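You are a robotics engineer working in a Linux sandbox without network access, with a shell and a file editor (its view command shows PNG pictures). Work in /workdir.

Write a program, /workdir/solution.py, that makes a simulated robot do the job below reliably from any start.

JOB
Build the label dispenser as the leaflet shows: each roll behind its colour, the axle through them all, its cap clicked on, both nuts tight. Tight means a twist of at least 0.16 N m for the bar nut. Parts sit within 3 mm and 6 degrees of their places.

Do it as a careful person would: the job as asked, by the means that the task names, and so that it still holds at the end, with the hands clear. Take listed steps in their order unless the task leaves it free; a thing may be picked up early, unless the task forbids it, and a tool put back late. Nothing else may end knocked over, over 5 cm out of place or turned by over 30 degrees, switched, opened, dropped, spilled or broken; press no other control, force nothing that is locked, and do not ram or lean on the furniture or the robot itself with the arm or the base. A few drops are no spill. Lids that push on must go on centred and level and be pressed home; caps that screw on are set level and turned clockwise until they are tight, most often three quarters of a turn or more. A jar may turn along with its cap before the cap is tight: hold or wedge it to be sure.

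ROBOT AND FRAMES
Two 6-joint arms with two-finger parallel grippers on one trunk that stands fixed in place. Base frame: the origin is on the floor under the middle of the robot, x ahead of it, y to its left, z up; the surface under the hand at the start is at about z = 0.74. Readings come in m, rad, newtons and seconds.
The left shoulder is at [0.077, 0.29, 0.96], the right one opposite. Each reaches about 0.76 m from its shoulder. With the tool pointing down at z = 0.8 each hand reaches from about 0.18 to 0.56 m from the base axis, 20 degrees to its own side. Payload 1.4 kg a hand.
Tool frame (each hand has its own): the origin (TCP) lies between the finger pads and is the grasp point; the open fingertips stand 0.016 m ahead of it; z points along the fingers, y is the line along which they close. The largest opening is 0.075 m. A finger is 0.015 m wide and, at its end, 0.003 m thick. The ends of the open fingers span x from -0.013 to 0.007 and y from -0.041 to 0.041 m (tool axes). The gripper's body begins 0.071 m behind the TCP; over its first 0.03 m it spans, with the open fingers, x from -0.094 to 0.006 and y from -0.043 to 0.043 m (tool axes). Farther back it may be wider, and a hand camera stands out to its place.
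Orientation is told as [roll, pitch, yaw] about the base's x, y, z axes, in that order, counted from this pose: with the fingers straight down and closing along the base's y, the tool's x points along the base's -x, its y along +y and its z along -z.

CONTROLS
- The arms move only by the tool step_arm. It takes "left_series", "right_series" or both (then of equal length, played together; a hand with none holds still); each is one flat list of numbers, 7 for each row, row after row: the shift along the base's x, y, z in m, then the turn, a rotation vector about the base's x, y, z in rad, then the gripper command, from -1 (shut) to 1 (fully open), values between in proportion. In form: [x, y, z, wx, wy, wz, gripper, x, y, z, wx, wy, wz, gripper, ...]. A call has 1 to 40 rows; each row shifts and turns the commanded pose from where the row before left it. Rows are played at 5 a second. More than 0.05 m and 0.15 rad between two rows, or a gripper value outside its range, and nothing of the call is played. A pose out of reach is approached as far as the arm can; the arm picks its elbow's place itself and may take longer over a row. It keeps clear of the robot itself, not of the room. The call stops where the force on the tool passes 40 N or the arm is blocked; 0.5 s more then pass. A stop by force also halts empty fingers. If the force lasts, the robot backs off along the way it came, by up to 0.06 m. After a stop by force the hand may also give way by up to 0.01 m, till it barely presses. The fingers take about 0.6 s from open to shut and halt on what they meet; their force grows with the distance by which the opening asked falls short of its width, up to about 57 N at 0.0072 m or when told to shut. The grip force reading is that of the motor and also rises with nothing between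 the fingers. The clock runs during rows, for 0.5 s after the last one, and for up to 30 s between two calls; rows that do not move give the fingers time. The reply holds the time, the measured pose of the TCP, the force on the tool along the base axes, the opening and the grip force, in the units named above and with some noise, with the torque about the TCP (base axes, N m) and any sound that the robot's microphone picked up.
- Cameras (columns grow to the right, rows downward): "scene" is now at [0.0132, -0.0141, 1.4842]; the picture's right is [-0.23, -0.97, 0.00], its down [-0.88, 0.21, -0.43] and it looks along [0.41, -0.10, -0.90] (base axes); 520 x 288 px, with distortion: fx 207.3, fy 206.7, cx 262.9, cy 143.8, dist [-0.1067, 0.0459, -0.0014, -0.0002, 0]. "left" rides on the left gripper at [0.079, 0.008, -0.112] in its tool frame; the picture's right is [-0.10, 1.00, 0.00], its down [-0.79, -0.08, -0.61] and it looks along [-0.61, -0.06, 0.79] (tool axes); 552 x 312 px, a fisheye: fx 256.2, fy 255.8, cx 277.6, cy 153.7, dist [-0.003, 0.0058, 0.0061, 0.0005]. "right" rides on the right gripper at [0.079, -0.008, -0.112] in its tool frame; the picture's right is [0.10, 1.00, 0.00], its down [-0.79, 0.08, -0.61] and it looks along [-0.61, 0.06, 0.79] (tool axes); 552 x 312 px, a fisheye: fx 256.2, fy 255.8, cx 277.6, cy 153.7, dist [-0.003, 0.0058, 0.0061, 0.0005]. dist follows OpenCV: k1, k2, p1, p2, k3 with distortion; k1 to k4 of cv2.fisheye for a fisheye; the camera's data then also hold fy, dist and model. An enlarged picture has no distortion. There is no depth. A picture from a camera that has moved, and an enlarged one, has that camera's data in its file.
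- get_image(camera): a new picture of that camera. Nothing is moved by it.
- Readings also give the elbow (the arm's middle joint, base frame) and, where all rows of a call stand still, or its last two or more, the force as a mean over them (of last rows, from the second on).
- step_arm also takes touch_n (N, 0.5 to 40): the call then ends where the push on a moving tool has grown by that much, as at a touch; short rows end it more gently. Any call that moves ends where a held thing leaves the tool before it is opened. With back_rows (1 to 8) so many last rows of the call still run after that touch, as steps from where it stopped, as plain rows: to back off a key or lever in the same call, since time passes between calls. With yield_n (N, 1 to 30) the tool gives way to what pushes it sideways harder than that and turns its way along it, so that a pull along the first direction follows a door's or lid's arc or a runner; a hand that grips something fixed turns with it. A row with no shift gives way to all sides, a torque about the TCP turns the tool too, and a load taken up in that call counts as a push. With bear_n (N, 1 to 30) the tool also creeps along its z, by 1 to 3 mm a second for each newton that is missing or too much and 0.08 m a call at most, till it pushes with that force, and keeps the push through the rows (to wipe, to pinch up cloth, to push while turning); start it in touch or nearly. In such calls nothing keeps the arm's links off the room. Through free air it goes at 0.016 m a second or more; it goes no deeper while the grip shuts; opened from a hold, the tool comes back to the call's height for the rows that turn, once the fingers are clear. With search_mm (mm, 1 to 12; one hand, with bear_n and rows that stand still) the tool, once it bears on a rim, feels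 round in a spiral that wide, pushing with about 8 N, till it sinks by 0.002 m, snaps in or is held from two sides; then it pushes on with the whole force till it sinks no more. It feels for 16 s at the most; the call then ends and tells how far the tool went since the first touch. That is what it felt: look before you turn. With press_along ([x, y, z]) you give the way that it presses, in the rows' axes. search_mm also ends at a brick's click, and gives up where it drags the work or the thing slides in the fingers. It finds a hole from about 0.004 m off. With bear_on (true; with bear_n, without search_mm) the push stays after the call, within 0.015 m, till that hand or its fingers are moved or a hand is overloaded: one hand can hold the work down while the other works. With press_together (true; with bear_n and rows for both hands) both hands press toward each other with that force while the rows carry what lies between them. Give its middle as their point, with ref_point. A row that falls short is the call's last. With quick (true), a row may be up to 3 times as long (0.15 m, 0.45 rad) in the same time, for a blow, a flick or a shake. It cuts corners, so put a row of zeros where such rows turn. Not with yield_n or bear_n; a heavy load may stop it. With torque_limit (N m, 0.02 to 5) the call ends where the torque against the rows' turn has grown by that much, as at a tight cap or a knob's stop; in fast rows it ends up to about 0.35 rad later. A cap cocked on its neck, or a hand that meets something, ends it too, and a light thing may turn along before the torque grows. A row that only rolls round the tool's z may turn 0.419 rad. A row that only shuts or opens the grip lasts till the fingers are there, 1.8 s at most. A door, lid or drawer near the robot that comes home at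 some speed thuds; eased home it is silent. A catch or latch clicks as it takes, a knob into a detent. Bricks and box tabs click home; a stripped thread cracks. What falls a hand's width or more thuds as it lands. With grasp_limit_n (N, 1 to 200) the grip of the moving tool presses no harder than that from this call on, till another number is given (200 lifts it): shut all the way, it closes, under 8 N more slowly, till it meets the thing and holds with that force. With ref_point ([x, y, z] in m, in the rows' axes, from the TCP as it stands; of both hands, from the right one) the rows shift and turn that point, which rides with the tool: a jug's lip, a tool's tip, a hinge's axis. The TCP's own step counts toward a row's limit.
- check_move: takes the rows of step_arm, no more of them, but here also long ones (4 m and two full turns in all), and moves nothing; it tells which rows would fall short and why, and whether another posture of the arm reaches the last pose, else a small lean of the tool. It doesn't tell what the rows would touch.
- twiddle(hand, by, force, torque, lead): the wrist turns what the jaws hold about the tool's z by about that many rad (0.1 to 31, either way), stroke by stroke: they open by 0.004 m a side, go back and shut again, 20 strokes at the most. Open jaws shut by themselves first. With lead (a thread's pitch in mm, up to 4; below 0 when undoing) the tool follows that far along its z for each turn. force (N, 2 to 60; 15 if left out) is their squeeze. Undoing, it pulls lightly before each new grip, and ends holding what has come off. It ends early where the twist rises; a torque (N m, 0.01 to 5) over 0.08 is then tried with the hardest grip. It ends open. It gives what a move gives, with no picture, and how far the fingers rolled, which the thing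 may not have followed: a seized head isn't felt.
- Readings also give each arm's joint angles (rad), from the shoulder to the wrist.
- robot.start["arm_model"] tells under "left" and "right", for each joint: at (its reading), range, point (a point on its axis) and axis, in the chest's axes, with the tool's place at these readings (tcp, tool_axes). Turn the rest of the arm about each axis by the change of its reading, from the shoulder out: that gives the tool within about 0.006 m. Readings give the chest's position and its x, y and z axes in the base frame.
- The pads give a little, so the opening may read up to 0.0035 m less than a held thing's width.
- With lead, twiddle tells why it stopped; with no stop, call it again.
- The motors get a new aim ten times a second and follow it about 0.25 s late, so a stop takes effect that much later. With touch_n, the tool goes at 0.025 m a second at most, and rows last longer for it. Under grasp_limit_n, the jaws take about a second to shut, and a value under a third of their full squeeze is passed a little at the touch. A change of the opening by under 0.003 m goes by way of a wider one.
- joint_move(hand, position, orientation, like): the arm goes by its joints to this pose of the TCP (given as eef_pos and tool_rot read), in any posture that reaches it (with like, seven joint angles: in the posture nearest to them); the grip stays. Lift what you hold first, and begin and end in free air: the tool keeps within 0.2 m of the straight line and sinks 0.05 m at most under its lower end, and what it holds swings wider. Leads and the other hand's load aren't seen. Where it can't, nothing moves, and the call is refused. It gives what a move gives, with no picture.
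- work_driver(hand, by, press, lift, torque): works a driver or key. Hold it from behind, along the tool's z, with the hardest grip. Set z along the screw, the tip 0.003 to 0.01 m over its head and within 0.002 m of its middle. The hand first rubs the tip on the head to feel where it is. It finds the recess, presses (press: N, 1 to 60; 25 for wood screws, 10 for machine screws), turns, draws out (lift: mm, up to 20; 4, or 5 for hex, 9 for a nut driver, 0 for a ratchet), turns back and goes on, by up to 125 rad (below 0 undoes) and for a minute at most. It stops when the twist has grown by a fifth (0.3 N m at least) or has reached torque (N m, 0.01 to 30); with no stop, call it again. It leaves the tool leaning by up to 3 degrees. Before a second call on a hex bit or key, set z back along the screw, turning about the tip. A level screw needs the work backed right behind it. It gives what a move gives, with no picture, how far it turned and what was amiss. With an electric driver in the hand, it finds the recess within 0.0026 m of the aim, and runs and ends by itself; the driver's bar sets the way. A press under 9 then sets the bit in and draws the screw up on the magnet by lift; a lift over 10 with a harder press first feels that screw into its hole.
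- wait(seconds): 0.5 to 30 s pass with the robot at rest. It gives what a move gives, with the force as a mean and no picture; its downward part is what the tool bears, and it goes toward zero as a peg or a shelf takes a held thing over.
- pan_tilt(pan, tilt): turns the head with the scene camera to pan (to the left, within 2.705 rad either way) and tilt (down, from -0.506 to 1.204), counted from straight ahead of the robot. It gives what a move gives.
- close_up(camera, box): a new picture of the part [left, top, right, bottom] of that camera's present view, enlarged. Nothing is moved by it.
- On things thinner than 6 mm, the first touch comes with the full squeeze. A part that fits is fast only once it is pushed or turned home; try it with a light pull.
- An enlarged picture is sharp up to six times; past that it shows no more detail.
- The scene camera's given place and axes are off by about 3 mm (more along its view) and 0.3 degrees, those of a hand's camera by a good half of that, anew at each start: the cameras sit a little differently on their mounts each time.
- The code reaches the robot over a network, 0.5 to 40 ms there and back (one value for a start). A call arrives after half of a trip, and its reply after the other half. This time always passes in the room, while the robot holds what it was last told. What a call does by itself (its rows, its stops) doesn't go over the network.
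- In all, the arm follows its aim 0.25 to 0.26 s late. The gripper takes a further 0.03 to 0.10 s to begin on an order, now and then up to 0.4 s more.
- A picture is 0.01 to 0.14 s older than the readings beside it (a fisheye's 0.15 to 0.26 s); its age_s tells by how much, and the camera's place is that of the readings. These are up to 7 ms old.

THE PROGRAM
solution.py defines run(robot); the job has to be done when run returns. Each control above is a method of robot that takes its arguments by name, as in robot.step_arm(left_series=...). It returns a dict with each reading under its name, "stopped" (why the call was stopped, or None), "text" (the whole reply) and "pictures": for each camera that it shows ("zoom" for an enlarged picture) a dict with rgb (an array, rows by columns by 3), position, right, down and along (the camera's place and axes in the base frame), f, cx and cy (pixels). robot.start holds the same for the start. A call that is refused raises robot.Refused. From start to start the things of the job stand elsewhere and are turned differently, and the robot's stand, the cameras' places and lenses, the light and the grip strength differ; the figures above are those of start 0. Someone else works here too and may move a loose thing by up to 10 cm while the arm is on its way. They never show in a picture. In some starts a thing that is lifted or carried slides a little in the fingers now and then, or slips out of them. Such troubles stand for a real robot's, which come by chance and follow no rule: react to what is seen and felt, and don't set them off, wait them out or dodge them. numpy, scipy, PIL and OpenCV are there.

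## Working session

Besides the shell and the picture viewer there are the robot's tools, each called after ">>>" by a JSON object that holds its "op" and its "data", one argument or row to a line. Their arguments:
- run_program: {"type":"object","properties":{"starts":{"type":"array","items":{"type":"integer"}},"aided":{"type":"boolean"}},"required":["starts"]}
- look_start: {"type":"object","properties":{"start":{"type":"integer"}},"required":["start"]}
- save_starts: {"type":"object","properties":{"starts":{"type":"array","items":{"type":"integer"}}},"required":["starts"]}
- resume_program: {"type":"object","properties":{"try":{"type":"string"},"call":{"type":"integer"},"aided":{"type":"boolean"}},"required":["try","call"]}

Start 0 reads:
t: 0.0
left_eef_pos: [0.3083, 0.1281, 0.9941]
left_tool_rot: [-0.005, -0.002, -0.004]
left_wrist_force: [-1.5, 0.1, -0.9]
left_moment: [0.0, 0.02, -0.01]
left_finger_gap: 0.0751
left_grip_force: 0.0
left_joint angles: [0.529, 0.255, 0.0, 1.48, 1.401, 1.566, 0.525]
left_elbow: [0.1352, 0.2561, 1.2147]
right_eef_pos: [0.2975, -0.1513, 0.9939]
right_tool_rot: [0.005, 0.0, 0.004]
right_wrist_force: [-1.1, 0.1, 0.2]
right_moment: [-0.03, 0.07, 0.0]
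right_finger_gap: 0.0751
right_grip_force: 0.1
right_joint angles: [0.483, 0.175, 0.0, 1.58, 1.384, 1.566, 0.48]
right_elbow: [0.1179, -0.2691, 1.22]
chest position: [-0.0001, 0.0, 0.9601]
chest axes: [[1.0, 0.0, 0.0], [0.0, 1.0, 0.0], [0.0, 0.0, 1.0]]
head pan, tilt: [-0.234, 1.131]
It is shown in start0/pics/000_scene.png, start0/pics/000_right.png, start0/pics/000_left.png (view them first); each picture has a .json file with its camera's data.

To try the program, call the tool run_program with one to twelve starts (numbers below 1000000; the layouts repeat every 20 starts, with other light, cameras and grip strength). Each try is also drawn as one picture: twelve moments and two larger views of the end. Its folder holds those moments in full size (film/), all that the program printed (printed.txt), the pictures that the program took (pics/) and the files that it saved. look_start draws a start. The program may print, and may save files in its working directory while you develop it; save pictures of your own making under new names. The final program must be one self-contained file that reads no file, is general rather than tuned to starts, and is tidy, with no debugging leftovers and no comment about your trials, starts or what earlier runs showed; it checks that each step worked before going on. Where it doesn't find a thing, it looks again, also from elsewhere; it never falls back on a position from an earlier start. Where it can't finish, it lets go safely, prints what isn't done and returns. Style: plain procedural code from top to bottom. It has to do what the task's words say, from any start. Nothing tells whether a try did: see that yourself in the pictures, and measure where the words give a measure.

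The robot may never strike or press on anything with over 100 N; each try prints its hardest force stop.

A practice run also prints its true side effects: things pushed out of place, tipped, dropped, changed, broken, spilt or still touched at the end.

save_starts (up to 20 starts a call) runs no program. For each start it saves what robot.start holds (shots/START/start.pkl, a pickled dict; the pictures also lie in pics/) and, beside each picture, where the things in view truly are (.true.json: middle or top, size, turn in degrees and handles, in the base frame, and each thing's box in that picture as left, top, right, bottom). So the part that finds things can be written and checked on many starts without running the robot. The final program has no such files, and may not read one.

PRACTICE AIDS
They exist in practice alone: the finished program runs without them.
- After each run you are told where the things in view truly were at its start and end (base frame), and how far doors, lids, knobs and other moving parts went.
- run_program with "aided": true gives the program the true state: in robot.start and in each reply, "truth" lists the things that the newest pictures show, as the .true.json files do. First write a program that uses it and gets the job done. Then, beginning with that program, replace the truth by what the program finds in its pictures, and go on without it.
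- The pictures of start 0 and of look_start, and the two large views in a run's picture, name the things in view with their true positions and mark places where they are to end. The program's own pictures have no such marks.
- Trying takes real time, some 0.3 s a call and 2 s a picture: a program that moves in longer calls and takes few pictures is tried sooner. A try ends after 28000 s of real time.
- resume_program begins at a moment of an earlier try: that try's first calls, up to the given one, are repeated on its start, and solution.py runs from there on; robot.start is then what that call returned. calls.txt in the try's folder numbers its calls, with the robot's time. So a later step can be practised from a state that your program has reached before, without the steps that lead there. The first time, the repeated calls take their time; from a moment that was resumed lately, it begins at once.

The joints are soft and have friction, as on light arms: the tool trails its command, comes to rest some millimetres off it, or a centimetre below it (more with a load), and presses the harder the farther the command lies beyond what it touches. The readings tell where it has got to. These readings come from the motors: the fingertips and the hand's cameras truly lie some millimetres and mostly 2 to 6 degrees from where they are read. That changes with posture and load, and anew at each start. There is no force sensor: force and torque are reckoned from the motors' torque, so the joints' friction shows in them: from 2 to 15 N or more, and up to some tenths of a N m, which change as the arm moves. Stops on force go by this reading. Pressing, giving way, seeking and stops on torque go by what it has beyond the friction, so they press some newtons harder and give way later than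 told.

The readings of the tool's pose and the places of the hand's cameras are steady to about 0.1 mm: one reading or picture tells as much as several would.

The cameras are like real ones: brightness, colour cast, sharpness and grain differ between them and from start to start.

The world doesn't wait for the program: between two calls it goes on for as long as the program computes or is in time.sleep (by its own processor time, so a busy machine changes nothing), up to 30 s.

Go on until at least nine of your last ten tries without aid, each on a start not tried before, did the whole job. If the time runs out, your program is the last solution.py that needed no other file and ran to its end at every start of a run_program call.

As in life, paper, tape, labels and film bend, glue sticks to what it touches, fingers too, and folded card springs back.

```bash
cd /workdir; ls -laR . | head -50; cat start0/pics/*.json; nproc; free -g; python3 -V; pip list 2>/dev/null
```

```text
.:
total 16
drwxr-xr-x  4 agent agent 4096 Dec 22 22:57 .
drwxr-xr-x 22 root  root  4096 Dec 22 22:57 ..
drwxr-xr-x  2 agent agent 4096 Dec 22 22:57 pics
drwxr-xr-x  3 agent agent 4096 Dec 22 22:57 start0

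./pics:
total 8
drwxr-xr-x 2 agent agent 4096 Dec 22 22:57 .
drwxr-xr-x 4 agent agent 4096 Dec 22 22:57 ..

./start0:
total 12
drwxr-xr-x 3 agent agent 4096 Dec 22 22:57 .
drwxr-xr-x 4 agent agent 4096 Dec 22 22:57 ..
drwxr-xr-x 2 agent agent 4096 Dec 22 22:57 pics

./start0/pics:
total 764
drwxr-xr-x 2 agent agent   4096 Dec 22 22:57 .
drwxr-xr-x 3 agent agent   4096 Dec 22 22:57 ..
-rw-r--r-- 1 agent agent    274 Jan  1  1970 000_left.json
-rw-r--r-- 1 agent agent 241799 Jan  1  1970 000_left.png
-rw-r--r-- 1 agent agent    274 Jan  1  1970 000_right.json
-rw-r--r-- 1 agent agent 270352 Jan  1  1970 000_right.png
-rw-r--r-- 1 agent agent    279 Jan  1  1970 000_scene.json
-rw-r--r-- 1 agent agent 237868 Jan  1  1970 000_scene.png
{"position": [0.2289, 0.1364, 1.1065], "right": [0.1001, 0.995, -0.0055], "down": [0.7866, -0.0757, 0.6128], "along": [0.6093, -0.0657, -0.7903], "f": 256.2, "cx": 277.6, "cy": 153.7, "fy": 255.8, "dist": [-0.003, 0.0058, 0.0061, 0.0005], "model": "fisheye", "age_s": 0.233}{"position": [0.2189, -0.1596, 1.1059], "right": [-0.1016, 0.9949, 0.0064], "down": [0.7867, 0.0765, 0.6126], "along": [0.6089, 0.0672, -0.7904], "f": 256.2, "cx": 277.6, "cy": 153.7, "fy": 255.8, "dist": [-0.003, 0.0058, 0.0061, 0.0005], "model": "fisheye", "age_s": 0.186}{"position": [0.0132, -0.0141, 1.4842], "right": [-0.2321, -0.9727, 0.0], "down": [-0.8802, 0.2101, -0.4256], "along": [0.4139, -0.0988, -0.9049], "f": 207.3, "cx": 262.9, "cy": 143.8, "fy": 206.7, "dist": [-0.1067, 0.0459, -0.0014, -0.0002, 0], "model": "radial", "age_s": 0.03}2
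               total        used        free      shared  buff/cache   available
Mem:               3           0           3           0           0           3
Swap:              0           0           0
Python 3.13.15
```

View /workdir/start0/pics/000_scene.png

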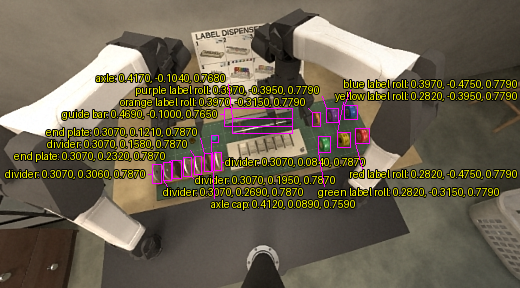

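View /workdir/start0/pics/000_right.png

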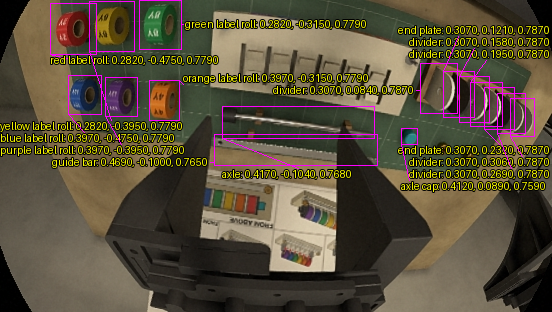

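View /workdir/start0/pics/000_left.png

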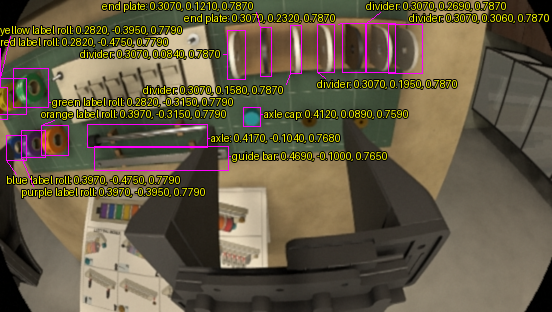

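>>> {"op": "save_starts", "data": {
  "starts": [0,1,2,3,4,5,6,7,8,9,10,11,12,13,14,15,16,17,18,19]
}}

```text
shots/0: start.pkl, pics/000_scene.true.json, pics/000_right.true.json, pics/000_left.true.json
shots/1: start.pkl, pics/000_scene.true.json, pics/000_right.true.json, pics/000_left.true.json
shots/2: start.pkl, pics/000_scene.true.json, pics/000_right.true.json, pics/000_left.true.json
shots/3: start.pkl, pics/000_scene.true.json, pics/000_right.true.json, pics/000_left.true.json
shots/4: start.pkl, pics/000_scene.true.json, pics/000_right.true.json, pics/000_left.true.json
shots/5: start.pkl, pics/000_scene.true.json, pics/000_right.true.json, pics/000_left.true.json
shots/6: start.pkl, pics/000_scene.true.json, pics/000_right.true.json, pics/000_left.true.json
shots/7: start.pkl, pics/000_scene.true.json, pics/000_right.true.json, pics/000_left.true.json
shots/8: start.pkl, pics/000_scene.true.json, pics/000_right.true.json, pics/000_left.true.json
shots/9: start.pkl, pics/000_scene.true.json, pics/000_right.true.json, pics/000_left.true.json
shots/10: start.pkl, pics/000_scene.true.json, pics/000_right.true.json, pics/000_left.true.json
shots/11: start.pkl, pics/000_scene.true.json, pics/000_right.true.json, pics/000_left.true.json
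shots/12: start.pkl, pics/000_scene.true.json, pics/000_right.true.json, pics/000_left.true.json
shots/13: start.pkl, pics/000_scene.true.json, pics/000_right.true.json, pics/000_left.true.json
shots/14: start.pkl, pics/000_scene.true.json, pics/000_right.true.json, pics/000_left.true.json
shots/15: start.pkl, pics/000_scene.true.json, pics/000_right.true.json, pics/000_left.true.json
shots/16: start.pkl, pics/000_scene.true.json, pics/000_right.true.json, pics/000_left.true.json
shots/17: start.pkl, pics/000_scene.true.json, pics/000_right.true.json, pics/000_left.true.json
shots/18: start.pkl, pics/000_scene.true.json, pics/000_right.true.json, pics/000_left.true.json
shots/19: start.pkl, pics/000_scene.true.json, pics/000_right.true.json, pics/000_left.true.json
```

>>> {"op": "look_start", "data": {
  "start": 1
}}

```text
t: 0.0
left_eef_pos: [0.3225, 0.0902, 0.9715]
left_tool_rot: [0.003, -0.003, -0.004]
left_wrist_force: [0.3, 0.2, -0.5]
left_moment: [0.02, 0.0, 0.0]
left_finger_gap: 0.075
left_grip_force: 0.0
left_joint angles: [0.604, 0.386, 0.0, 1.396, 1.358, 1.576, 0.599]
left_elbow: [0.1579, 0.232, 1.2051]
right_eef_pos: [0.2991, -0.1489, 0.972]
right_tool_rot: [0.007, -0.002, 0.005]
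right_wrist_force: [-0.5, 0.3, -0.6]
right_moment: [-0.02, -0.01, 0.0]
right_finger_gap: 0.075
right_grip_force: 0.1
right_joint angles: [0.489, 0.182, 0.0, 1.66, 1.295, 1.566, 0.483]
right_elbow: [0.1198, -0.2681, 1.2198]
chest position: [0.0001, -0.0001, 0.9601]
chest axes: [[1.0, 0.0004, 0.0], [-0.0004, 1.0, 0.0], [0.0, 0.0, 1.0]]
head pan, tilt: [-0.286, 0.991]
pictures: runs/002_start1/pics/000_scene.png, runs/002_start1/pics/000_right.png, runs/002_start1/pics/000_left.png
```

```bash
cd /workdir; ls -R shots/0; python3 -c "
import json
for c in ['scene']:
    d=json.load(open(f'shots/0/pics/000_{c}.true.json'))
    print(json.dumps(d))
import pickle
s=pickle.load(open('shots/0/start.pkl','rb'))
for k,v in s.items():
    if k!='pictures': print(k,v)
print({k:{a:(b if a!='rgb' else b.shape) for a,b in v.items()} for k,v in s['pictures'].items()})
import cv2,scipy,numpy;print(cv2.__version__,scipy.__version__,numpy.__version__)
"
```

```text
shots/0:
pics
start.pkl

shots/0/pics:
000_left.json
000_left.png
000_left.true.json
000_right.json
000_right.png
000_right.true.json
000_scene.json
000_scene.png
000_scene.true.json
{"time_s": 0.0, "things": [{"name": "end plate", "centre": [0.307, 0.232, 0.787], "size": [0.005, 0.056, 0.072], "yaw": -90.0, "tilt": 0, "foot_top_z": [0.751, 0.823], "box": [172, 160, 181, 178]}, {"name": "divider", "centre": [0.307, 0.306, 0.787], "size": [0.005, 0.056, 0.072], "yaw": -90.0, "tilt": 0, "foot_top_z": [0.751, 0.823], "box": [152, 164, 161, 183]}, {"name": "divider", "centre": [0.307, 0.084, 0.787], "size": [0.005, 0.056, 0.072], "yaw": -90.0, "tilt": 0, "foot_top_z": [0.751, 0.823], "box": [214, 152, 221, 170]}, {"name": "divider", "centre": [0.307, 0.195, 0.787], "size": [0.005, 0.056, 0.072], "yaw": -90.0, "tilt": 0, "foot_top_z":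 [0.751, 0.823], "box": [183, 157, 191, 176]}, {"name": "divider", "centre": [0.307, 0.269, 0.787], "size": [0.005, 0.056, 0.072], "yaw": -90.0, "tilt": 0, "foot_top_z": [0.751, 0.823], "box": [163, 162, 171, 180]}, {"name": "divider", "centre": [0.307, 0.158, 0.787], "size": [0.005, 0.056, 0.072], "yaw": -90.0, "tilt": 0, "foot_top_z": [0.751, 0.823], "box": [194, 156, 201, 174]}, {"name": "end plate", "centre": [0.307, 0.121, 0.787], "size": [0.005, 0.056, 0.072], "yaw": -90.0, "tilt": 0, "foot_top_z": [0.751, 0.823], "box": [204, 153, 211, 171]}, {"name": "red label roll", "centre": [0.282, -0.475, 0.779], "size": [0.054, 0.054, 0.024], "yaw": -51.0, "tilt": 90, "foot_top_z": [0.752, 0.806], "box": [355, 128, 369, 143]}, {"name": "orange label roll", "centre": [0.397, -0.315, 0.779], "size": [0.054, 0.054, 0.024], "yaw": -51.0, "tilt": 90, "foot_top_z": [0.752, 0.806], "box": [312, 112, 320, 126]}, {"name": "yellow label roll", "centre": [0.282, -0.395, 0.779], "size": [0.054, 0.054, 0.024], "yaw": -51.0, "tilt": 90, "foot_top_z": [0.752, 0.806], "box": [337, 132, 350, 147]}, {"name": "green label roll", "centre": [0.282, -0.315, 0.779], "size": [0.054, 0.054, 0.024], "yaw": -51.0, "tilt": 90, "foot_top_z": [0.752, 0.806], "box": [318, 136, 330, 152]}, {"name": "blue label roll", "centre": [0.397, -0.475, 0.779], "size": [0.054, 0.054, 0.024], "yaw": -51.0, "tilt": 90, "foot_top_z": [0.752, 0.806], "box": [344, 105, 357, 119]}, {"name": "purple label roll", "centre": [0.397, -0.395, 0.779], "size": [0.054, 0.054, 0.024], "yaw": -51.0, "tilt": 90, "foot_top_z": [0.752, 0.806], "box": [326, 108, 338, 122]}, {"name": "axle", "centre": [0.417, -0.104, 0.768], "size": [0.024, 0.024, 0.242], "yaw": -19.0, "tilt": 90, "foot_top_z": [0.756, 0.78], "box": [232, 118, 292, 133]},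 {"name": "guide bar", "centre": [0.469, -0.1, 0.765], "size": [0.28, 0.016, 0.012], "yaw": -90.0, "tilt": 0, "foot_top_z": [0.759, 0.771], "box": [224, 108, 292, 126]}, {"name": "axle cap", "centre": [0.412, 0.089, 0.759], "size": [0.024, 0.024, 0.02], "yaw": -138.0, "tilt": 0, "foot_top_z": [0.749, 0.769], "box": [211, 135, 218, 142]}]}
stopped None
text t: 0.0
left_eef_pos: [0.3083, 0.1281, 0.9941]
left_tool_rot: [-0.005, -0.002, -0.004]
left_wrist_force: [-1.5, 0.1, -0.9]
left_moment: [0.0, 0.02, -0.01]
left_finger_gap: 0.0751
left_grip_force: 0.0
left_joint angles: [0.529, 0.255, 0.0, 1.48, 1.401, 1.566, 0.525]
left_elbow: [0.1352, 0.2561, 1.2147]
right_eef_pos: [0.2975, -0.1513, 0.9939]
right_tool_rot: [0.005, 0.0, 0.004]
right_wrist_force: [-1.1, 0.1, 0.2]
right_moment: [-0.03, 0.07, 0.0]
right_finger_gap: 0.0751
right_grip_force: 0.1
right_joint angles: [0.483, 0.175, 0.0, 1.58, 1.384, 1.566, 0.48]
right_elbow: [0.1179, -0.2691, 1.22]
chest position: [-0.0001, 0.0, 0.9601]
chest axes: [[1.0, 0.0, 0.0], [0.0, 1.0, 0.0], [0.0, 0.0, 1.0]]
head pan, tilt: [-0.234, 1.131]
t 0.0
left_eef_pos [0.3083, 0.1281, 0.9941]
left_tool_rot [-0.005, -0.002, -0.004]
left_wrist_force [-1.5, 0.1, -0.9]
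left_moment [0.0, 0.02, -0.01]
left_finger_gap 0.0751
left_grip_force 0.0
left_joint angles [0.529, 0.255, 0.0, 1.48, 1.401, 1.566, 0.525]
left_elbow [0.1352, 0.2561, 1.2147]
right_eef_pos [0.2975, -0.1513, 0.9939]
right_tool_rot [0.005, 0.0, 0.004]
right_wrist_force [-1.1, 0.1, 0.2]
right_moment [-0.03, 0.07, 0.0]
right_finger_gap 0.0751
right_grip_force 0.1
right_joint angles [0.483, 0.175, 0.0, 1.58, 1.384, 1.566, 0.48]
right_elbow [0.1179, -0.2691, 1.22]
chest position [-0.0001, 0.0, 0.9601]
chest axes [[1.0, 0.0, 0.0], [0.0, 1.0, 0.0], [0.0, 0.0, 1.0]]
head pan, tilt [-0.234, 1.131]
arm_model {'left': {'at': [0.52936, 0.25569, 0.0, 1.47986, 1.4022, 1.56626, 0.52569], 'range': [[-2.58309, 3.01942], [-1.53589, 2.05949], [0.0, 0.0], [0.03491, 3.05433], [-1.53589, 1.53589], [0.03491, 3.10669], [-2.05949, 2.05949]], 'point': [[0.06, 0.3, -0.0409], [0.0772, 0.2899, 0.0], [0.0772, 0.2899, 0.0], [0.1349, 0.2562, 0.2554], [0.352, 0.1291, 0.2744], [0.3863, 0.1091, 0.2006], [0.3523, 0.1288, 0.1651]], 'axis': [[0.0, 0.0, -1.0], [0.5051, 0.8631, 0.0], [0.0, 0.0, 0.0], [0.5051, 0.8631, 0.0], [0.5051, 0.8631, 0.0], [0.8631, -0.5051, 0.0038], [-0.001, 0.0059, 1.0]], 'slides': [False, False, False, False, False, False, False], 'tcp': [0.3084, 0.1282, 0.0341], 'tool_axes': [[-1.0, 0.0037, -0.001], [0.0037, 1.0, -0.0059], [0.001, -0.0059, -1.0]]}, 'right': {'at': [0.48293, 0.17436, 0.0, 1.58005, 1.3837, 1.56573, 0.48031], 'range': [[-2.58309, 3.01942], [-1.53589, 2.05949], [0.0, 0.0], [0.03491, 3.05433], [-1.53589, 1.53589], [0.03491, 3.10669], [-2.05949, 2.05949]], 'point': [[0.06, -0.3, -0.0409], [0.0777, -0.2907, 0.0], [0.0777, -0.2907, 0.0], [0.1183, -0.2694, 0.26], [0.3413, -0.1525, 0.2742], [0.3765, -0.134, 0.2004], [0.3416, -0.1522, 0.1649]], 'axis': [[0.0, 0.0, 1.0], [-0.4644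, 0.8856, 0.0], [0.0, 0.0, 0.0], [-0.4644, 0.8856, 0.0], [-0.4644, 0.8856, 0.0], [-0.8856, -0.4644, -0.0034], [0.0006, 0.0061, -1.0]], 'slides': [False, False, False, False, False, False, False], 'tcp': [0.2976, -0.1515, 0.0339], 'tool_axes': [[-1.0, -0.0027, -0.0006], [-0.0027, 1.0, 0.0061], [0.0006, 0.0061, -1.0]]}}
{'scene': {'position': array([ 0.0132, -0.0141,  1.4842]), 'right': array([-0.2321, -0.9727,  0.    ]), 'down': array([-0.8802,  0.2101, -0.4256]), 'along': array([ 0.4139, -0.0988, -0.9049]), 'f': 207.3, 'cx': 262.9, 'cy': 143.8, 'fy': 206.7, 'dist': array([-0.1067,  0.0459, -0.0014, -0.0002,  0.    ]), 'model': 'radial', 'age_s': 0.03, 'rgb': (288, 520, 3)}, 'right': {'position': array([ 0.2189, -0.1596,  1.1059]), 'right': array([-0.1016,  0.9949,  0.0064]), 'down': array([0.7867, 0.0765, 0.6126]), 'along': array([ 0.6089,  0.0672, -0.7904]), 'f': 256.2, 'cx': 277.6, 'cy': 153.7, 'fy': 255.8, 'dist': array([-0.003 ,  0.0058,  0.0061,  0.0005]), 'model': 'fisheye', 'age_s': 0.186, 'rgb': (312, 552, 3)}, 'left': {'position': array([0.2289, 0.1364, 1.1065]), 'right': array([ 0.1001,  0.995 , -0.0055]), 'down': array([ 0.7866, -0.0757,  0.6128]), 'along': array([ 0.6093, -0.0657, -0.7903]), 'f': 256.2, 'cx': 277.6, 'cy': 153.7, 'fy': 255.8, 'dist': array([-0.003 ,  0.0058,  0.0061,  0.0005]), 'model': 'fisheye', 'age_s': 0.233, 'rgb': (312, 552, 3)}}
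4.12.0 1.16.1 2.3.5
```

```bash
cd /workdir; mkdir -p tmp; python3 -c "
import cv2,numpy as np
ims=[cv2.imread(f'shots/{i}/pics/000_scene.png') for i in range(20)]
cv2.imwrite('tmp/m.png',np.vstack([np.hstack(ims[i*3:i*3+3]) for i in range(4)]))
"
```

```text
(no output)
```

View /workdir/tmp/m.png

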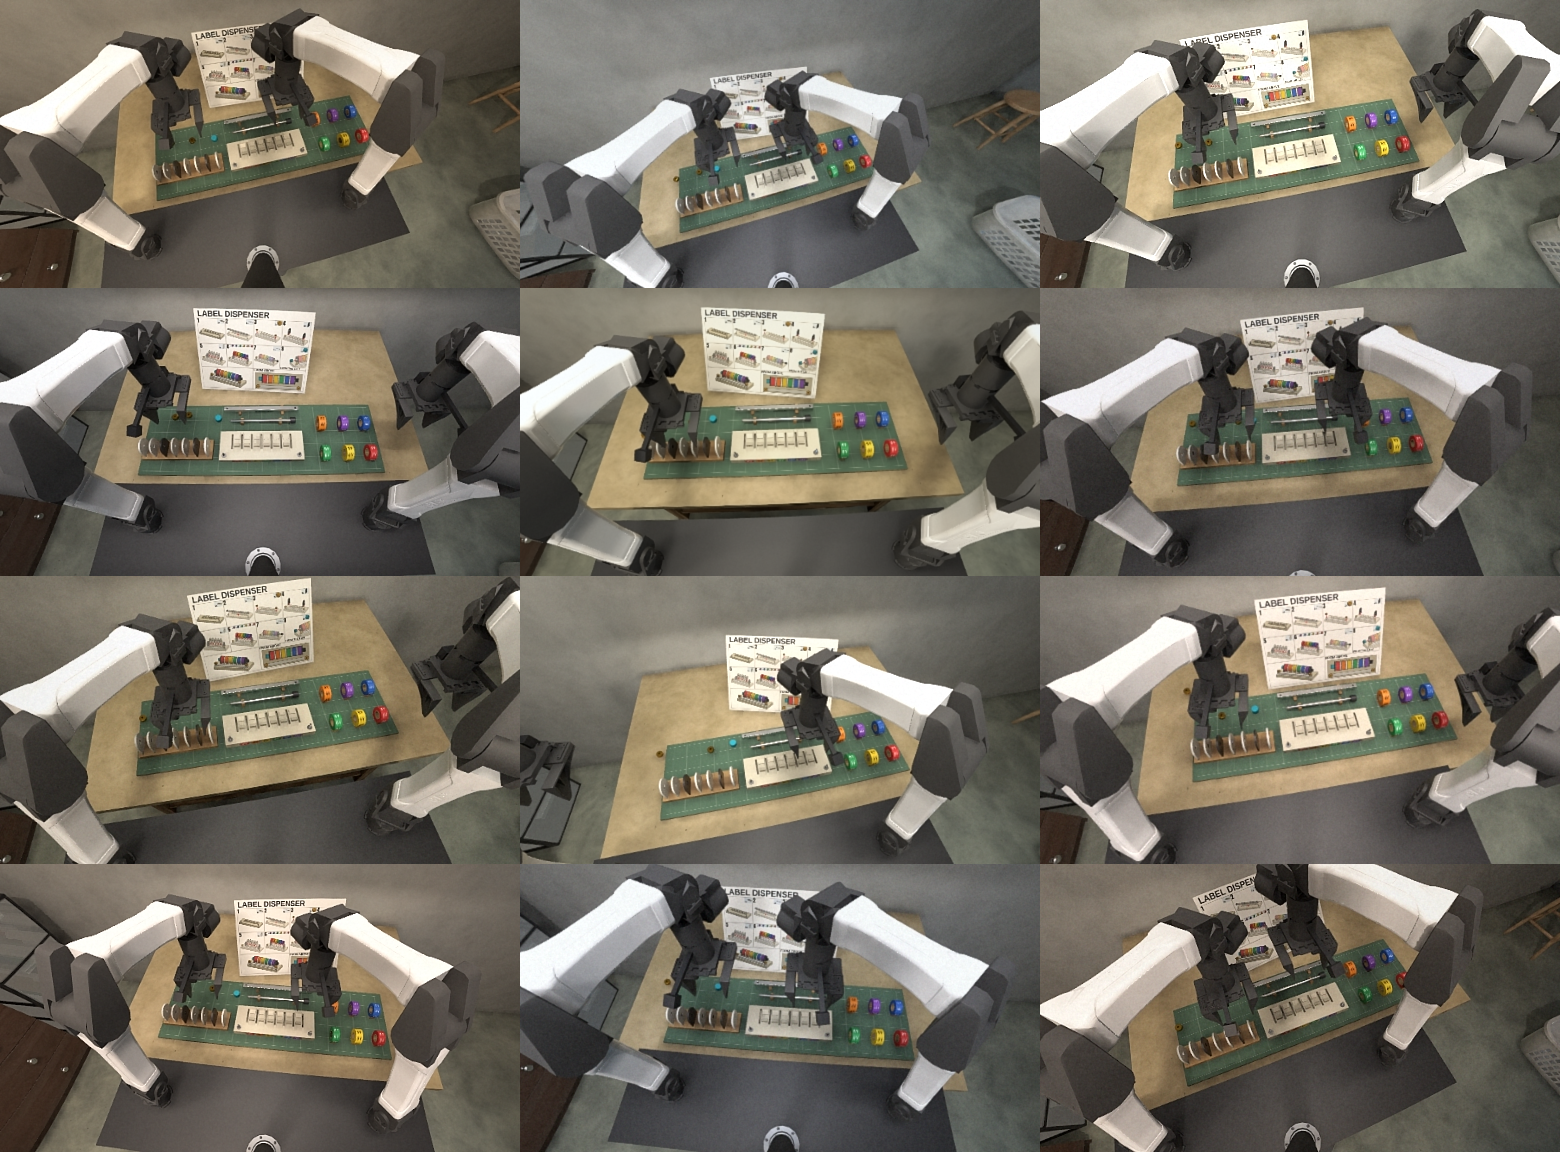

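```bash
cd /workdir; python3 -c "
import json,pickle
for i in range(20):
    d={}
    for c in ['scene','left','right']:
        for t in json.load(open(f'shots/{i}/pics/000_{c}.true.json'))['things']:
            d[(t['name'],tuple(t['centre']))]=t
    s=pickle.load(open(f'shots/{i}/start.pkl','rb'))
    print(i, s['left_eef_pos'], s['right_eef_pos'], s['chest position'], s['pictures']['scene']['position'],s['pictures']['scene']['f'],s['pictures']['left']['f'])
    for k,t in sorted(d.items(), key=lambda a:(a[0][0],a[0][1][1])):
        if i<2 or t['name'] in ('axle','guide bar','axle cap','end plate','red label roll') or 'nut' in t['name'] or 'base' in t['name']: print('   ',t['name'],t['centre'],t['size'],t['yaw'],t['tilt'])
"
```

```text
0 [0.3083, 0.1281, 0.9941] [0.2975, -0.1513, 0.9939] [-0.0001, 0.0, 0.9601] [ 0.0132 -0.0141  1.4842] 207.3 256.2
    axle [0.417, -0.104, 0.768] [0.024, 0.024, 0.242] -19.0 90
    axle cap [0.412, 0.089, 0.759] [0.024, 0.024, 0.02] -138.0 0
    blue label roll [0.397, -0.475, 0.779] [0.054, 0.054, 0.024] -51.0 90
    divider [0.307, 0.084, 0.787] [0.005, 0.056, 0.072] -90.0 0
    divider [0.307, 0.158, 0.787] [0.005, 0.056, 0.072] -90.0 0
    divider [0.307, 0.195, 0.787] [0.005, 0.056, 0.072] -90.0 0
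    divider [0.307, 0.269, 0.787] [0.005, 0.056, 0.072] -90.0 0
    divider [0.307, 0.306, 0.787] [0.005, 0.056, 0.072] -90.0 0
    end plate [0.307, 0.121, 0.787] [0.005, 0.056, 0.072] -90.0 0
    end plate [0.307, 0.232, 0.787] [0.005, 0.056, 0.072] -90.0 0
    green label roll [0.282, -0.315, 0.779] [0.054, 0.054, 0.024] -51.0 90
    guide bar [0.469, -0.1, 0.765] [0.28, 0.016, 0.012] -90.0 0
    orange label roll [0.397, -0.315, 0.779] [0.054, 0.054, 0.024] -51.0 90
    purple label roll [0.397, -0.395, 0.779] [0.054, 0.054, 0.024] -51.0 90
    red label roll [0.282, -0.475, 0.779] [0.054, 0.054, 0.024] -51.0 90
    yellow label roll [0.282, -0.395, 0.779] [0.054, 0.054, 0.024] -51.0 90
1 [0.3225, 0.0902, 0.9715] [0.2991, -0.1489, 0.972] [0.0001, -0.0001, 0.9601] [ 0.0214 -0.0199  1.4934] 187.5 256.2
    axle [0.417, -0.104, 0.768] [0.024, 0.024, 0.242] -19.0 90
    axle cap [0.442, 0.157, 0.759] [0.024, 0.024, 0.02] -110.0 0
    blue label roll [0.397, -0.475, 0.779] [0.054, 0.054, 0.024] -51.0 90
    divider [0.307, 0.084, 0.787] [0.005, 0.056, 0.072] -90.0 0
    divider [0.307, 0.158, 0.787] [0.005, 0.056, 0.072] -90.0 0
    divider [0.307, 0.195, 0.787] [0.005, 0.056, 0.072] -90.0 0
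    divider [0.307, 0.269, 0.787] [0.005, 0.056, 0.072] -90.0 0
    divider [0.307, 0.306, 0.787] [0.005, 0.056, 0.072] -90.0 0
    end plate [0.307, 0.121, 0.787] [0.005, 0.056, 0.072] -90.0 0
    end plate [0.307, 0.232, 0.787] [0.005, 0.056, 0.072] -90.0 0
    green label roll [0.282, -0.315, 0.779] [0.054, 0.054, 0.024] -51.0 90
    guide bar [0.469, -0.1, 0.765] [0.28, 0.016, 0.012] -90.0 0
    orange label roll [0.397, -0.315, 0.779] [0.054, 0.054, 0.024] -51.0 90
    purple label roll [0.397, -0.395, 0.779] [0.054, 0.054, 0.024] -51.0 90
    red label roll [0.282, -0.475, 0.779] [0.054, 0.054, 0.024] -51.0 90
    yellow label roll [0.282, -0.395, 0.779] [0.054, 0.054, 0.024] -51.0 90
2 [0.3011, 0.147, 0.9713] [0.2721, -0.4421, 0.9696] [-0.0, 0.0, 0.9599] [ 0.0147 -0.0121  1.485 ] 227.3 256.2
    axle [0.417, -0.054, 0.768] [0.024, 0.024, 0.242] -19.0 90
    axle cap [0.451, 0.154, 0.759] [0.024, 0.024, 0.02] 100.0 0
    end plate [0.307, 0.171, 0.787] [0.005, 0.056, 0.072] -90.0 0
    end plate [0.307, 0.282, 0.787] [0.005, 0.056, 0.072] -90.0 0
    guide bar [0.469, -0.05, 0.765] [0.28, 0.016, 0.012] -90.0 0
    red label roll [0.282, -0.425, 0.779] [0.054, 0.054, 0.024] -51.0 90
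3 [0.3082, 0.2464, 0.9717] [0.2894, -0.4164, 0.9684] [-0.0001, 0.0001, 0.9601] [ 1.6100e-02 -6.0000e-04  1.4852e+00] 223.4 256.2
    axle [0.417, -0.004, 0.768] [0.024, 0.024, 0.242] -19.0 90
    axle cap [0.432, 0.16, 0.759] [0.024, 0.024, 0.02] 33.0 0
    end plate [0.307, 0.221, 0.787] [0.005, 0.056, 0.072] -90.0 0
    end plate [0.307, 0.332, 0.787] [0.005, 0.056, 0.072] -90.0 0
    guide bar [0.469, 0.0, 0.765] [0.28, 0.016, 0.012] -90.0 0
    red label roll [0.282, -0.375, 0.779] [0.054, 0.054, 0.024] -51.0 90
4 [0.3202, 0.2325, 0.9715] [0.2863, -0.425, 1.0132] [-0.0, 0.0001, 0.9601] [ 0.0223 -0.0025  1.4913] 248.6 256.2
    axle [0.517, -0.004, 0.768] [0.024, 0.024, 0.242] -19.0 90
    axle cap [0.532, 0.22, 0.759] [0.024, 0.024, 0.02] -90.0 0
    end plate [0.407, 0.221, 0.787] [0.005, 0.056, 0.072] -90.0 0
    end plate [0.407, 0.332, 0.787] [0.005, 0.056, 0.072] -90.0 0
    guide bar [0.569, 0.0, 0.765] [0.28, 0.016, 0.012] -90.0 0
    red label roll [0.382, -0.375, 0.779] [0.054, 0.054, 0.024] -51.0 90
5 [0.3048, 0.1356, 0.9717] [0.3069, -0.132, 0.9717] [-0.0, -0.0, 0.9601] [ 0.0194 -0.0062  1.4886] 237.5 256.2
    axle [0.467, -0.054, 0.768] [0.024, 0.024, 0.242] -19.0 90
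    axle cap [0.485, 0.129, 0.759] [0.024, 0.024, 0.02] -104.0 0
    end plate [0.357, 0.171, 0.787] [0.005, 0.056, 0.072] -90.0 0
    end plate [0.357, 0.282, 0.787] [0.005, 0.056, 0.072] -90.0 0
    guide bar [0.519, -0.05, 0.765] [0.28, 0.016, 0.012] -90.0 0
    red label roll [0.332, -0.425, 0.779] [0.054, 0.054, 0.024] -51.0 90
6 [0.3181, 0.1066, 0.9717] [0.2529, -0.4677, 1.0191] [0.0002, -0.0, 0.96] [ 0.0197 -0.0121  1.4898] 253.3 256.2
    axle [0.517, -0.104, 0.768] [0.024, 0.024, 0.242] -19.0 90
    axle cap [0.532, 0.099, 0.759] [0.024, 0.024, 0.02] 139.0 0
    end plate [0.407, 0.121, 0.787] [0.005, 0.056, 0.072] -90.0 0
    end plate [0.407, 0.232, 0.787] [0.005, 0.056, 0.072] -90.0 0
    guide bar [0.569, -0.1, 0.765] [0.28, 0.016, 0.012] -90.0 0
    red label roll [0.382, -0.475, 0.779] [0.054, 0.054, 0.024] -51.0 90
7 [0.2695, 0.4484, 1.0237] [0.2979, -0.15, 0.9716] [-0.0001, 0.0001, 0.96] [ 0.0267 -0.0149  1.4983] 233.0 256.2
    axle [0.467, -0.104, 0.768] [0.024, 0.024, 0.242] -19.0 90
    axle cap [0.5, 0.076, 0.759] [0.024, 0.024, 0.02] -97.0 0
    end plate [0.357, 0.121, 0.787] [0.005, 0.056, 0.072] -90.0 0
    end plate [0.357, 0.232, 0.787] [0.005, 0.056, 0.072] -90.0 0
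    guide bar [0.519, -0.1, 0.765] [0.28, 0.016, 0.012] -90.0 0
    red label roll [0.332, -0.475, 0.779] [0.054, 0.054, 0.024] -51.0 90
8 [0.316, 0.109, 0.972] [0.2336, -0.4892, 0.9706] [-0.0001, 0.0, 0.9599] [ 0.0181 -0.011   1.488 ] 254.3 256.2
    axle [0.467, -0.154, 0.768] [0.024, 0.024, 0.242] -19.0 90
    axle cap [0.482, 0.07, 0.759] [0.024, 0.024, 0.02] -90.0 0
    end plate [0.357, 0.071, 0.787] [0.005, 0.056, 0.072] -90.0 0
    end plate [0.357, 0.182, 0.787] [0.005, 0.056, 0.072] -90.0 0
    guide bar [0.519, -0.15, 0.765] [0.28, 0.016, 0.012] -90.0 0
    red label roll [0.332, -0.525, 0.779] [0.054, 0.054, 0.024] -51.0 90
9 [0.3334, 0.2112, 0.9716] [0.3231, -0.0894, 0.9719] [-0.0001, 0.0002, 0.9601] [0.0196 0.0066 1.4889] 216.1 256.2
    axle [0.467, -0.004, 0.768] [0.024, 0.024, 0.242] -19.0 90
    axle cap [0.48, 0.161, 0.759] [0.024, 0.024, 0.02] 180.0 0
    end plate [0.357, 0.221, 0.787] [0.005, 0.056, 0.072] -90.0 0
    end plate [0.357, 0.332, 0.787] [0.005, 0.056, 0.072] -90.0 0
    guide bar [0.519, 0.0, 0.765] [0.28, 0.016, 0.012] -90.0 0
    red label roll [0.332, -0.375, 0.779] [0.054, 0.054, 0.024] -51.0 90
10 [0.2712, 0.196, 1.0289] [0.2695, -0.0479, 1.0076] [0.0001, -0.0, 0.9602] [0.0163 0.0045 1.4855] 227.5 256.2
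    axle [0.417, -0.004, 0.768] [0.024, 0.024, 0.242] -19.0 90
    axle cap [0.444, 0.275, 0.759] [0.024, 0.024, 0.02] -169.0 0
    end plate [0.307, 0.221, 0.787] [0.005, 0.056, 0.072] -90.0 0
    end plate [0.307, 0.332, 0.787] [0.005, 0.056, 0.072] -90.0 0
    guide bar [0.469, 0.0, 0.765] [0.28, 0.016, 0.012] -90.0 0
    red label roll [0.282, -0.375, 0.779] [0.054, 0.054, 0.024] -51.0 90
11 [0.2718, 0.0347, 0.9718] [0.2934, -0.1589, 1.0307] [0.0002, 0.0, 0.9599] [ 0.0103 -0.0232  1.4842] 234.6 256.2
    axle [0.417, -0.154, 0.768] [0.024, 0.024, 0.242] -19.0 90
    axle cap [0.421, 0.002, 0.759] [0.024, 0.024, 0.02] -1.0 0
    end plate [0.307, 0.071, 0.787] [0.005, 0.056, 0.072] -90.0 0
    end plate [0.307, 0.182, 0.787] [0.005, 0.056, 0.072] -90.0 0
    guide bar [0.469, -0.15, 0.765] [0.28, 0.016, 0.012] -90.0 0
    red label roll [0.282, -0.525, 0.779] [0.054, 0.054, 0.024] -51.0 90
12 [0.315, 0.2379, 1.0106] [0.2886, -0.4162, 0.9702] [0.0, 0.0001, 0.96] [0.0185 0.0017 1.4875] 239.3 256.2
    axle [0.467, -0.004, 0.768] [0.024, 0.024, 0.242] -19.0 90
    axle cap [0.466, 0.262, 0.759] [0.024, 0.024, 0.02] -36.0 0
    end plate [0.357, 0.221, 0.787] [0.005, 0.056, 0.072] -90.0 0
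    end plate [0.357, 0.332, 0.787] [0.005, 0.056, 0.072] -90.0 0
    guide bar [0.519, 0.0, 0.765] [0.28, 0.016, 0.012] -90.0 0
    red label roll [0.332, -0.375, 0.779] [0.054, 0.054, 0.024] -51.0 90
13 [0.2306, 0.4983, 0.9714] [0.2667, -0.0638, 1.0135] [-0.0001, -0.0, 0.9599] [ 0.0276 -0.0101  1.4984] 202.0 256.2
    axle [0.517, -0.004, 0.768] [0.024, 0.024, 0.242] -19.0 90
    axle cap [0.542, 0.173, 0.759] [0.024, 0.024, 0.02] 93.0 0
    end plate [0.407, 0.221, 0.787] [0.005, 0.056, 0.072] -90.0 0
    end plate [0.407, 0.332, 0.787] [0.005, 0.056, 0.072] -90.0 0
    guide bar [0.569, 0.0, 0.765] [0.28, 0.016, 0.012] -90.0 0
    red label roll [0.382, -0.375, 0.779] [0.054, 0.054, 0.024] -51.0 90
14 [0.3039, 0.141, 0.9714] [0.311, -0.1241, 0.9717] [-0.0001, -0.0, 0.9601] [ 0.0151 -0.0077  1.4848] 193.6 256.2
    axle [0.517, -0.054, 0.768] [0.024, 0.024, 0.242] -19.0 90
    axle cap [0.521, 0.117, 0.759] [0.024, 0.024, 0.02] -140.0 0
    end plate [0.407, 0.171, 0.787] [0.005, 0.056, 0.072] -90.0 0
    end plate [0.407, 0.282, 0.787] [0.005, 0.056, 0.072] -90.0 0
    guide bar [0.569, -0.05, 0.765] [0.28, 0.016, 0.012] -90.0 0
    red label roll [0.382, -0.425, 0.779] [0.054, 0.054, 0.024] -51.0 90
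15 [0.3484, 0.2372, 0.9719] [0.2968, -0.4004, 0.9693] [-0.0, -0.0002, 0.9602] [0.0165 0.017  1.4877] 244.3 256.2
    axle [0.517, 0.046, 0.768] [0.024, 0.024, 0.242] -19.0 90
    axle cap [0.536, 0.257, 0.759] [0.024, 0.024, 0.02] 81.0 0
    end plate [0.407, 0.271, 0.787] [0.005, 0.056, 0.072] -90.0 0
    end plate [0.407, 0.382, 0.787] [0.005, 0.056, 0.072] -90.0 0
    guide bar [0.569, 0.05, 0.765] [0.28, 0.016, 0.012] -90.0 0
    red label roll [0.382, -0.325, 0.779] [0.054, 0.054, 0.024] -51.0 90
16 [0.254, 0.0997, 1.0134] [0.3123, -0.1213, 0.9717] [-0.0, -0.0001, 0.9601] [0.0138 0.0028 1.4832] 213.4 256.2
    axle [0.417, -0.054, 0.768] [0.024, 0.024, 0.242] -19.0 90
    axle cap [0.427, 0.157, 0.759] [0.024, 0.024, 0.02] -105.0 0
    end plate [0.307, 0.171, 0.787] [0.005, 0.056, 0.072] -90.0 0
    end plate [0.307, 0.282, 0.787] [0.005, 0.056, 0.072] -90.0 0
    guide bar [0.469, -0.05, 0.765] [0.28, 0.016, 0.012] -90.0 0
    red label roll [0.282, -0.425, 0.779] [0.054, 0.054, 0.024] -51.0 90
17 [0.3075, 0.129, 0.9719] [0.2658, -0.069, 1.0188] [-0.0001, -0.0001, 0.9601] [ 0.0152 -0.0022  1.4845] 202.6 256.2
    axle [0.417, -0.054, 0.768] [0.024, 0.024, 0.242] -19.0 90
    axle cap [0.423, 0.16, 0.759] [0.024, 0.024, 0.02] 169.0 0
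    end plate [0.307, 0.171, 0.787] [0.005, 0.056, 0.072] -90.0 0
    end plate [0.307, 0.282, 0.787] [0.005, 0.056, 0.072] -90.0 0
    guide bar [0.469, -0.05, 0.765] [0.28, 0.016, 0.012] -90.0 0
    red label roll [0.282, -0.425, 0.779] [0.054, 0.054, 0.024] -51.0 90
18 [0.2486, 0.4815, 0.9731] [0.3104, -0.1262, 0.9716] [-0.0, 0.0002, 0.9601] [ 0.0259 -0.0061  1.4957] 226.3 256.2
    axle [0.517, -0.054, 0.768] [0.024, 0.024, 0.242] -19.0 90
    axle cap [0.515, 0.226, 0.759] [0.024, 0.024, 0.02] 98.0 0
    end plate [0.407, 0.171, 0.787] [0.005, 0.056, 0.072] -90.0 0
    end plate [0.407, 0.282, 0.787] [0.005, 0.056, 0.072] -90.0 0
    guide bar [0.569, -0.05, 0.765] [0.28, 0.016, 0.012] -90.0 0
    red label roll [0.382, -0.425, 0.779] [0.054, 0.054, 0.024] -51.0 90
19 [0.2705, 0.446, 0.9685] [0.3569, -0.2254, 0.972] [-0.0001, -0.0, 0.9599] [ 0.0143 -0.0168  1.4857] 241.4 256.2
    axle [0.467, -0.104, 0.768] [0.024, 0.024, 0.242] -19.0 90
    axle cap [0.474, 0.08, 0.759] [0.024, 0.024, 0.02] 32.0 0
    end plate [0.357, 0.121, 0.787] [0.005, 0.056, 0.072] -90.0 0
    end plate [0.357, 0.232, 0.787] [0.005, 0.056, 0.072] -90.0 0
    guide bar [0.519, -0.1, 0.765] [0.28, 0.016, 0.012] -90.0 0
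    red label roll [0.332, -0.475, 0.779] [0.054, 0.054, 0.024] -51.0 90
```

```bash
cd /workdir; cat > solution.py <<'EOF'
import numpy as np, cv2
def run(robot):
    s=robot.start
    print([k for k in dir(robot) if not k.startswith('_')])
    sc=s['pictures']['scene']
    def px(p,pic):
        d=np.array(p)-pic['position']
        x=d@pic['right']/(d@pic['along']);y=d@pic['down']/(d@pic['along'])
        return pic['cx']+pic['f']*x,pic['cy']+pic['f']*y
    for b in [[180,10,330,120],[190,20,255,70],[250,20,315,70],[190,60,255,110],[250,60,315,110],[210,110,310,180],[130,130,220,185],[310,115,390,180],[160,110,240,150]]:
        r=robot.close_up(camera='scene',box=b)
        print(r['text'], {k:(v if k!='rgb' else v.shape) for k,v in r['pictures']['zoom'].items()})
EOF
```

```text
(no output)
```

>>> {"op": "run_program", "data": {
  "starts": [3],
  "aided": true
}}

```text
start 3: the program ran to its end; ended at 0 s after 9 calls; force stops 0; side effects: none; picture: runs/003_start3/film.png
truly, at the start (base frame, m): end plate middle [0.307, 0.332, 0.787], turned -90.0 degrees; divider middle [0.307, 0.406, 0.787], turned -90.0 degrees; divider middle [0.307, 0.184, 0.787], turned -90.0 degrees; divider middle [0.307, 0.295, 0.787], turned -90.0 degrees; divider middle [0.307, 0.369, 0.787], turned -90.0 degrees; divider middle [0.307, 0.258, 0.787], turned -90.0 degrees; end plate middle [0.307, 0.221, 0.787], turned -90.0 degrees; red label roll middle [0.282, -0.375, 0.779], turned -51.0 degrees; orange label roll middle [0.397, -0.215, 0.779], turned -51.0 degrees; yellow label roll middle [0.282, -0.295, 0.779], turned -51.0 degrees; green label roll middle [0.282, -0.215, 0.779], turned -51.0 degrees; blue label roll middle [0.397,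 -0.375, 0.779], turned -51.0 degrees; purple label roll middle [0.397, -0.295, 0.779], turned -51.0 degrees; axle middle [0.417, -0.004, 0.768], turned -19.0 degrees; guide bar middle [0.469, 0.0, 0.765], turned -90.0 degrees; axle cap middle [0.432, 0.16, 0.759], turned 33.0 degrees
truly, at the end (base frame, m): end plate middle [0.307, 0.332, 0.787], turned -90.0 degrees; divider middle [0.307, 0.406, 0.787], turned -90.0 degrees; divider middle [0.307, 0.184, 0.787], turned -90.0 degrees; divider middle [0.307, 0.295, 0.787], turned -90.0 degrees; divider middle [0.307, 0.369, 0.787], turned -90.0 degrees; divider middle [0.307, 0.258, 0.787], turned -90.0 degrees; end plate middle [0.307, 0.221, 0.787], turned -90.0 degrees; red label roll middle [0.282, -0.375, 0.779], turned -51.0 degrees; orange label roll middle [0.397, -0.215, 0.779], turned -51.0 degrees; yellow label roll middle [0.282, -0.295, 0.779], turned -51.0 degrees; green label roll middle [0.282, -0.215, 0.779], turned -51.0 degrees; blue label roll middle [0.397, -0.375, 0.779], turned -51.0 degrees; purple label roll middle [0.397, -0.295, 0.779], turned -51.0 degrees; axle middle [0.417, -0.004, 0.768], turned -19.0 degrees; guide bar middle [0.469, 0.0, 0.765], turned -90.0 degrees; axle cap middle [0.432, 0.16, 0.759], turned 33.0 degrees
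own {'position': array([ 1.6100e-02, -6.0000e-04,  1.4852e+00]), 'right': array([-0.0099, -1.    ,  0.    ]), 'down': array([-0.8975,  0.0089, -0.4409]), 'along': array([ 0.4409, -0.0044, -0.8975]), 'f': 1196.0, 'cx': 483.8, 'cy': 689.1, 'age_s': 0.038, 'rgb': (289, 520, 3)}
5.40 times; it has an f, cx and cy of its own {'position': array([ 1.6100e-02, -6.0000e-04,  1.4852e+00]), 'right': array([-0.0099, -1.    ,  0.    ]), 'down': array([-0.8975,  0.0089, -0.4409]), 'along': array([ 0.4409, -0.0044, -0.8975]), 'f': 1205.7, 'cx': 150.2, 'cy': 692.3, 'age_s': 0.048, 'rgb': (289, 520, 3)}
5.55 times; it has an f, cx and cy of its own {'position': array([ 1.6100e-02, -6.0000e-04,  1.4852e+00]), 'right': array([-0.0099, -1.    ,  0.    ]), 'down': array([-0.8975,  0.0089, -0.4409]), 'along': array([ 0.4409, -0.0044, -0.8975]), 'f': 1240.0, 'cx': 489.2, 'cy': 477.2, 'age_s': 0.034, 'rgb': (289, 520, 3)}
5.60 times; it has an f, cx and cy of its own {'position': array([ 1.6100e-02, -6.0000e-04,  1.4852e+00]), 'right': array([-0.0099, -1.    ,  0.    ]), 'down': array([-0.8975,  0.0089, -0.4409]), 'along': array([ 0.4409, -0.0044, -0.8975]), 'f': 1250.5, 'cx': 147.9, 'cy': 478.8, 'age_s': 0.044, 'rgb': (289, 520, 3)}
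4.08 times; it has an f, cx and cy of its own {'position': array([ 1.6100e-02, -6.0000e-04,  1.4852e+00]), 'right': array([-0.0099, -1.    ,  0.    ]), 'down': array([-0.8975,  0.0089, -0.4409]), 'along': array([ 0.4409, -0.0044, -0.8975]), 'f': 912.1, 'cx': 271.8, 'cy': 139.2, 'age_s': 0.031, 'rgb': (289, 520, 3)}
5.05 times; it has an f, cx and cy of its own {'position': array([ 1.6100e-02, -6.0000e-04,  1.4852e+00]), 'right': array([-0.0099, -1.    ,  0.    ]), 'down': array([-0.8975,  0.0089, -0.4409]), 'along': array([ 0.4409, -0.0044, -0.8975]), 'f': 1128.7, 'cx': 717.2, 'cy': 71.6, 'age_s': 0.041, 'rgb': (289, 520, 3)}
4.28 times; it has an f, cx and cy of its own {'position': array([ 1.6100e-02, -6.0000e-04,  1.4852e+00]), 'right': array([-0.0099, -1.    ,  0.    ]), 'down': array([-0.8975,  0.0089, -0.4409]), 'along': array([ 0.4409, -0.0044, -0.8975]), 'f': 956.8, 'cx': -123.5, 'cy': 127.4, 'age_s': 0.051, 'rgb': (289, 520, 3)}
6.31 times; it has an f, cx and cy of its own {'position': array([ 1.6100e-02, -6.0000e-04,  1.4852e+00]), 'right': array([-0.0099, -1.    ,  0.    ]), 'down': array([-0.8975,  0.0089, -0.4409]), 'along': array([ 0.4409, -0.0044, -0.8975]), 'f': 1409.5, 'cx': 664.3, 'cy': 233.3, 'age_s': 0.037, 'rgb': (289, 520, 3)}
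```

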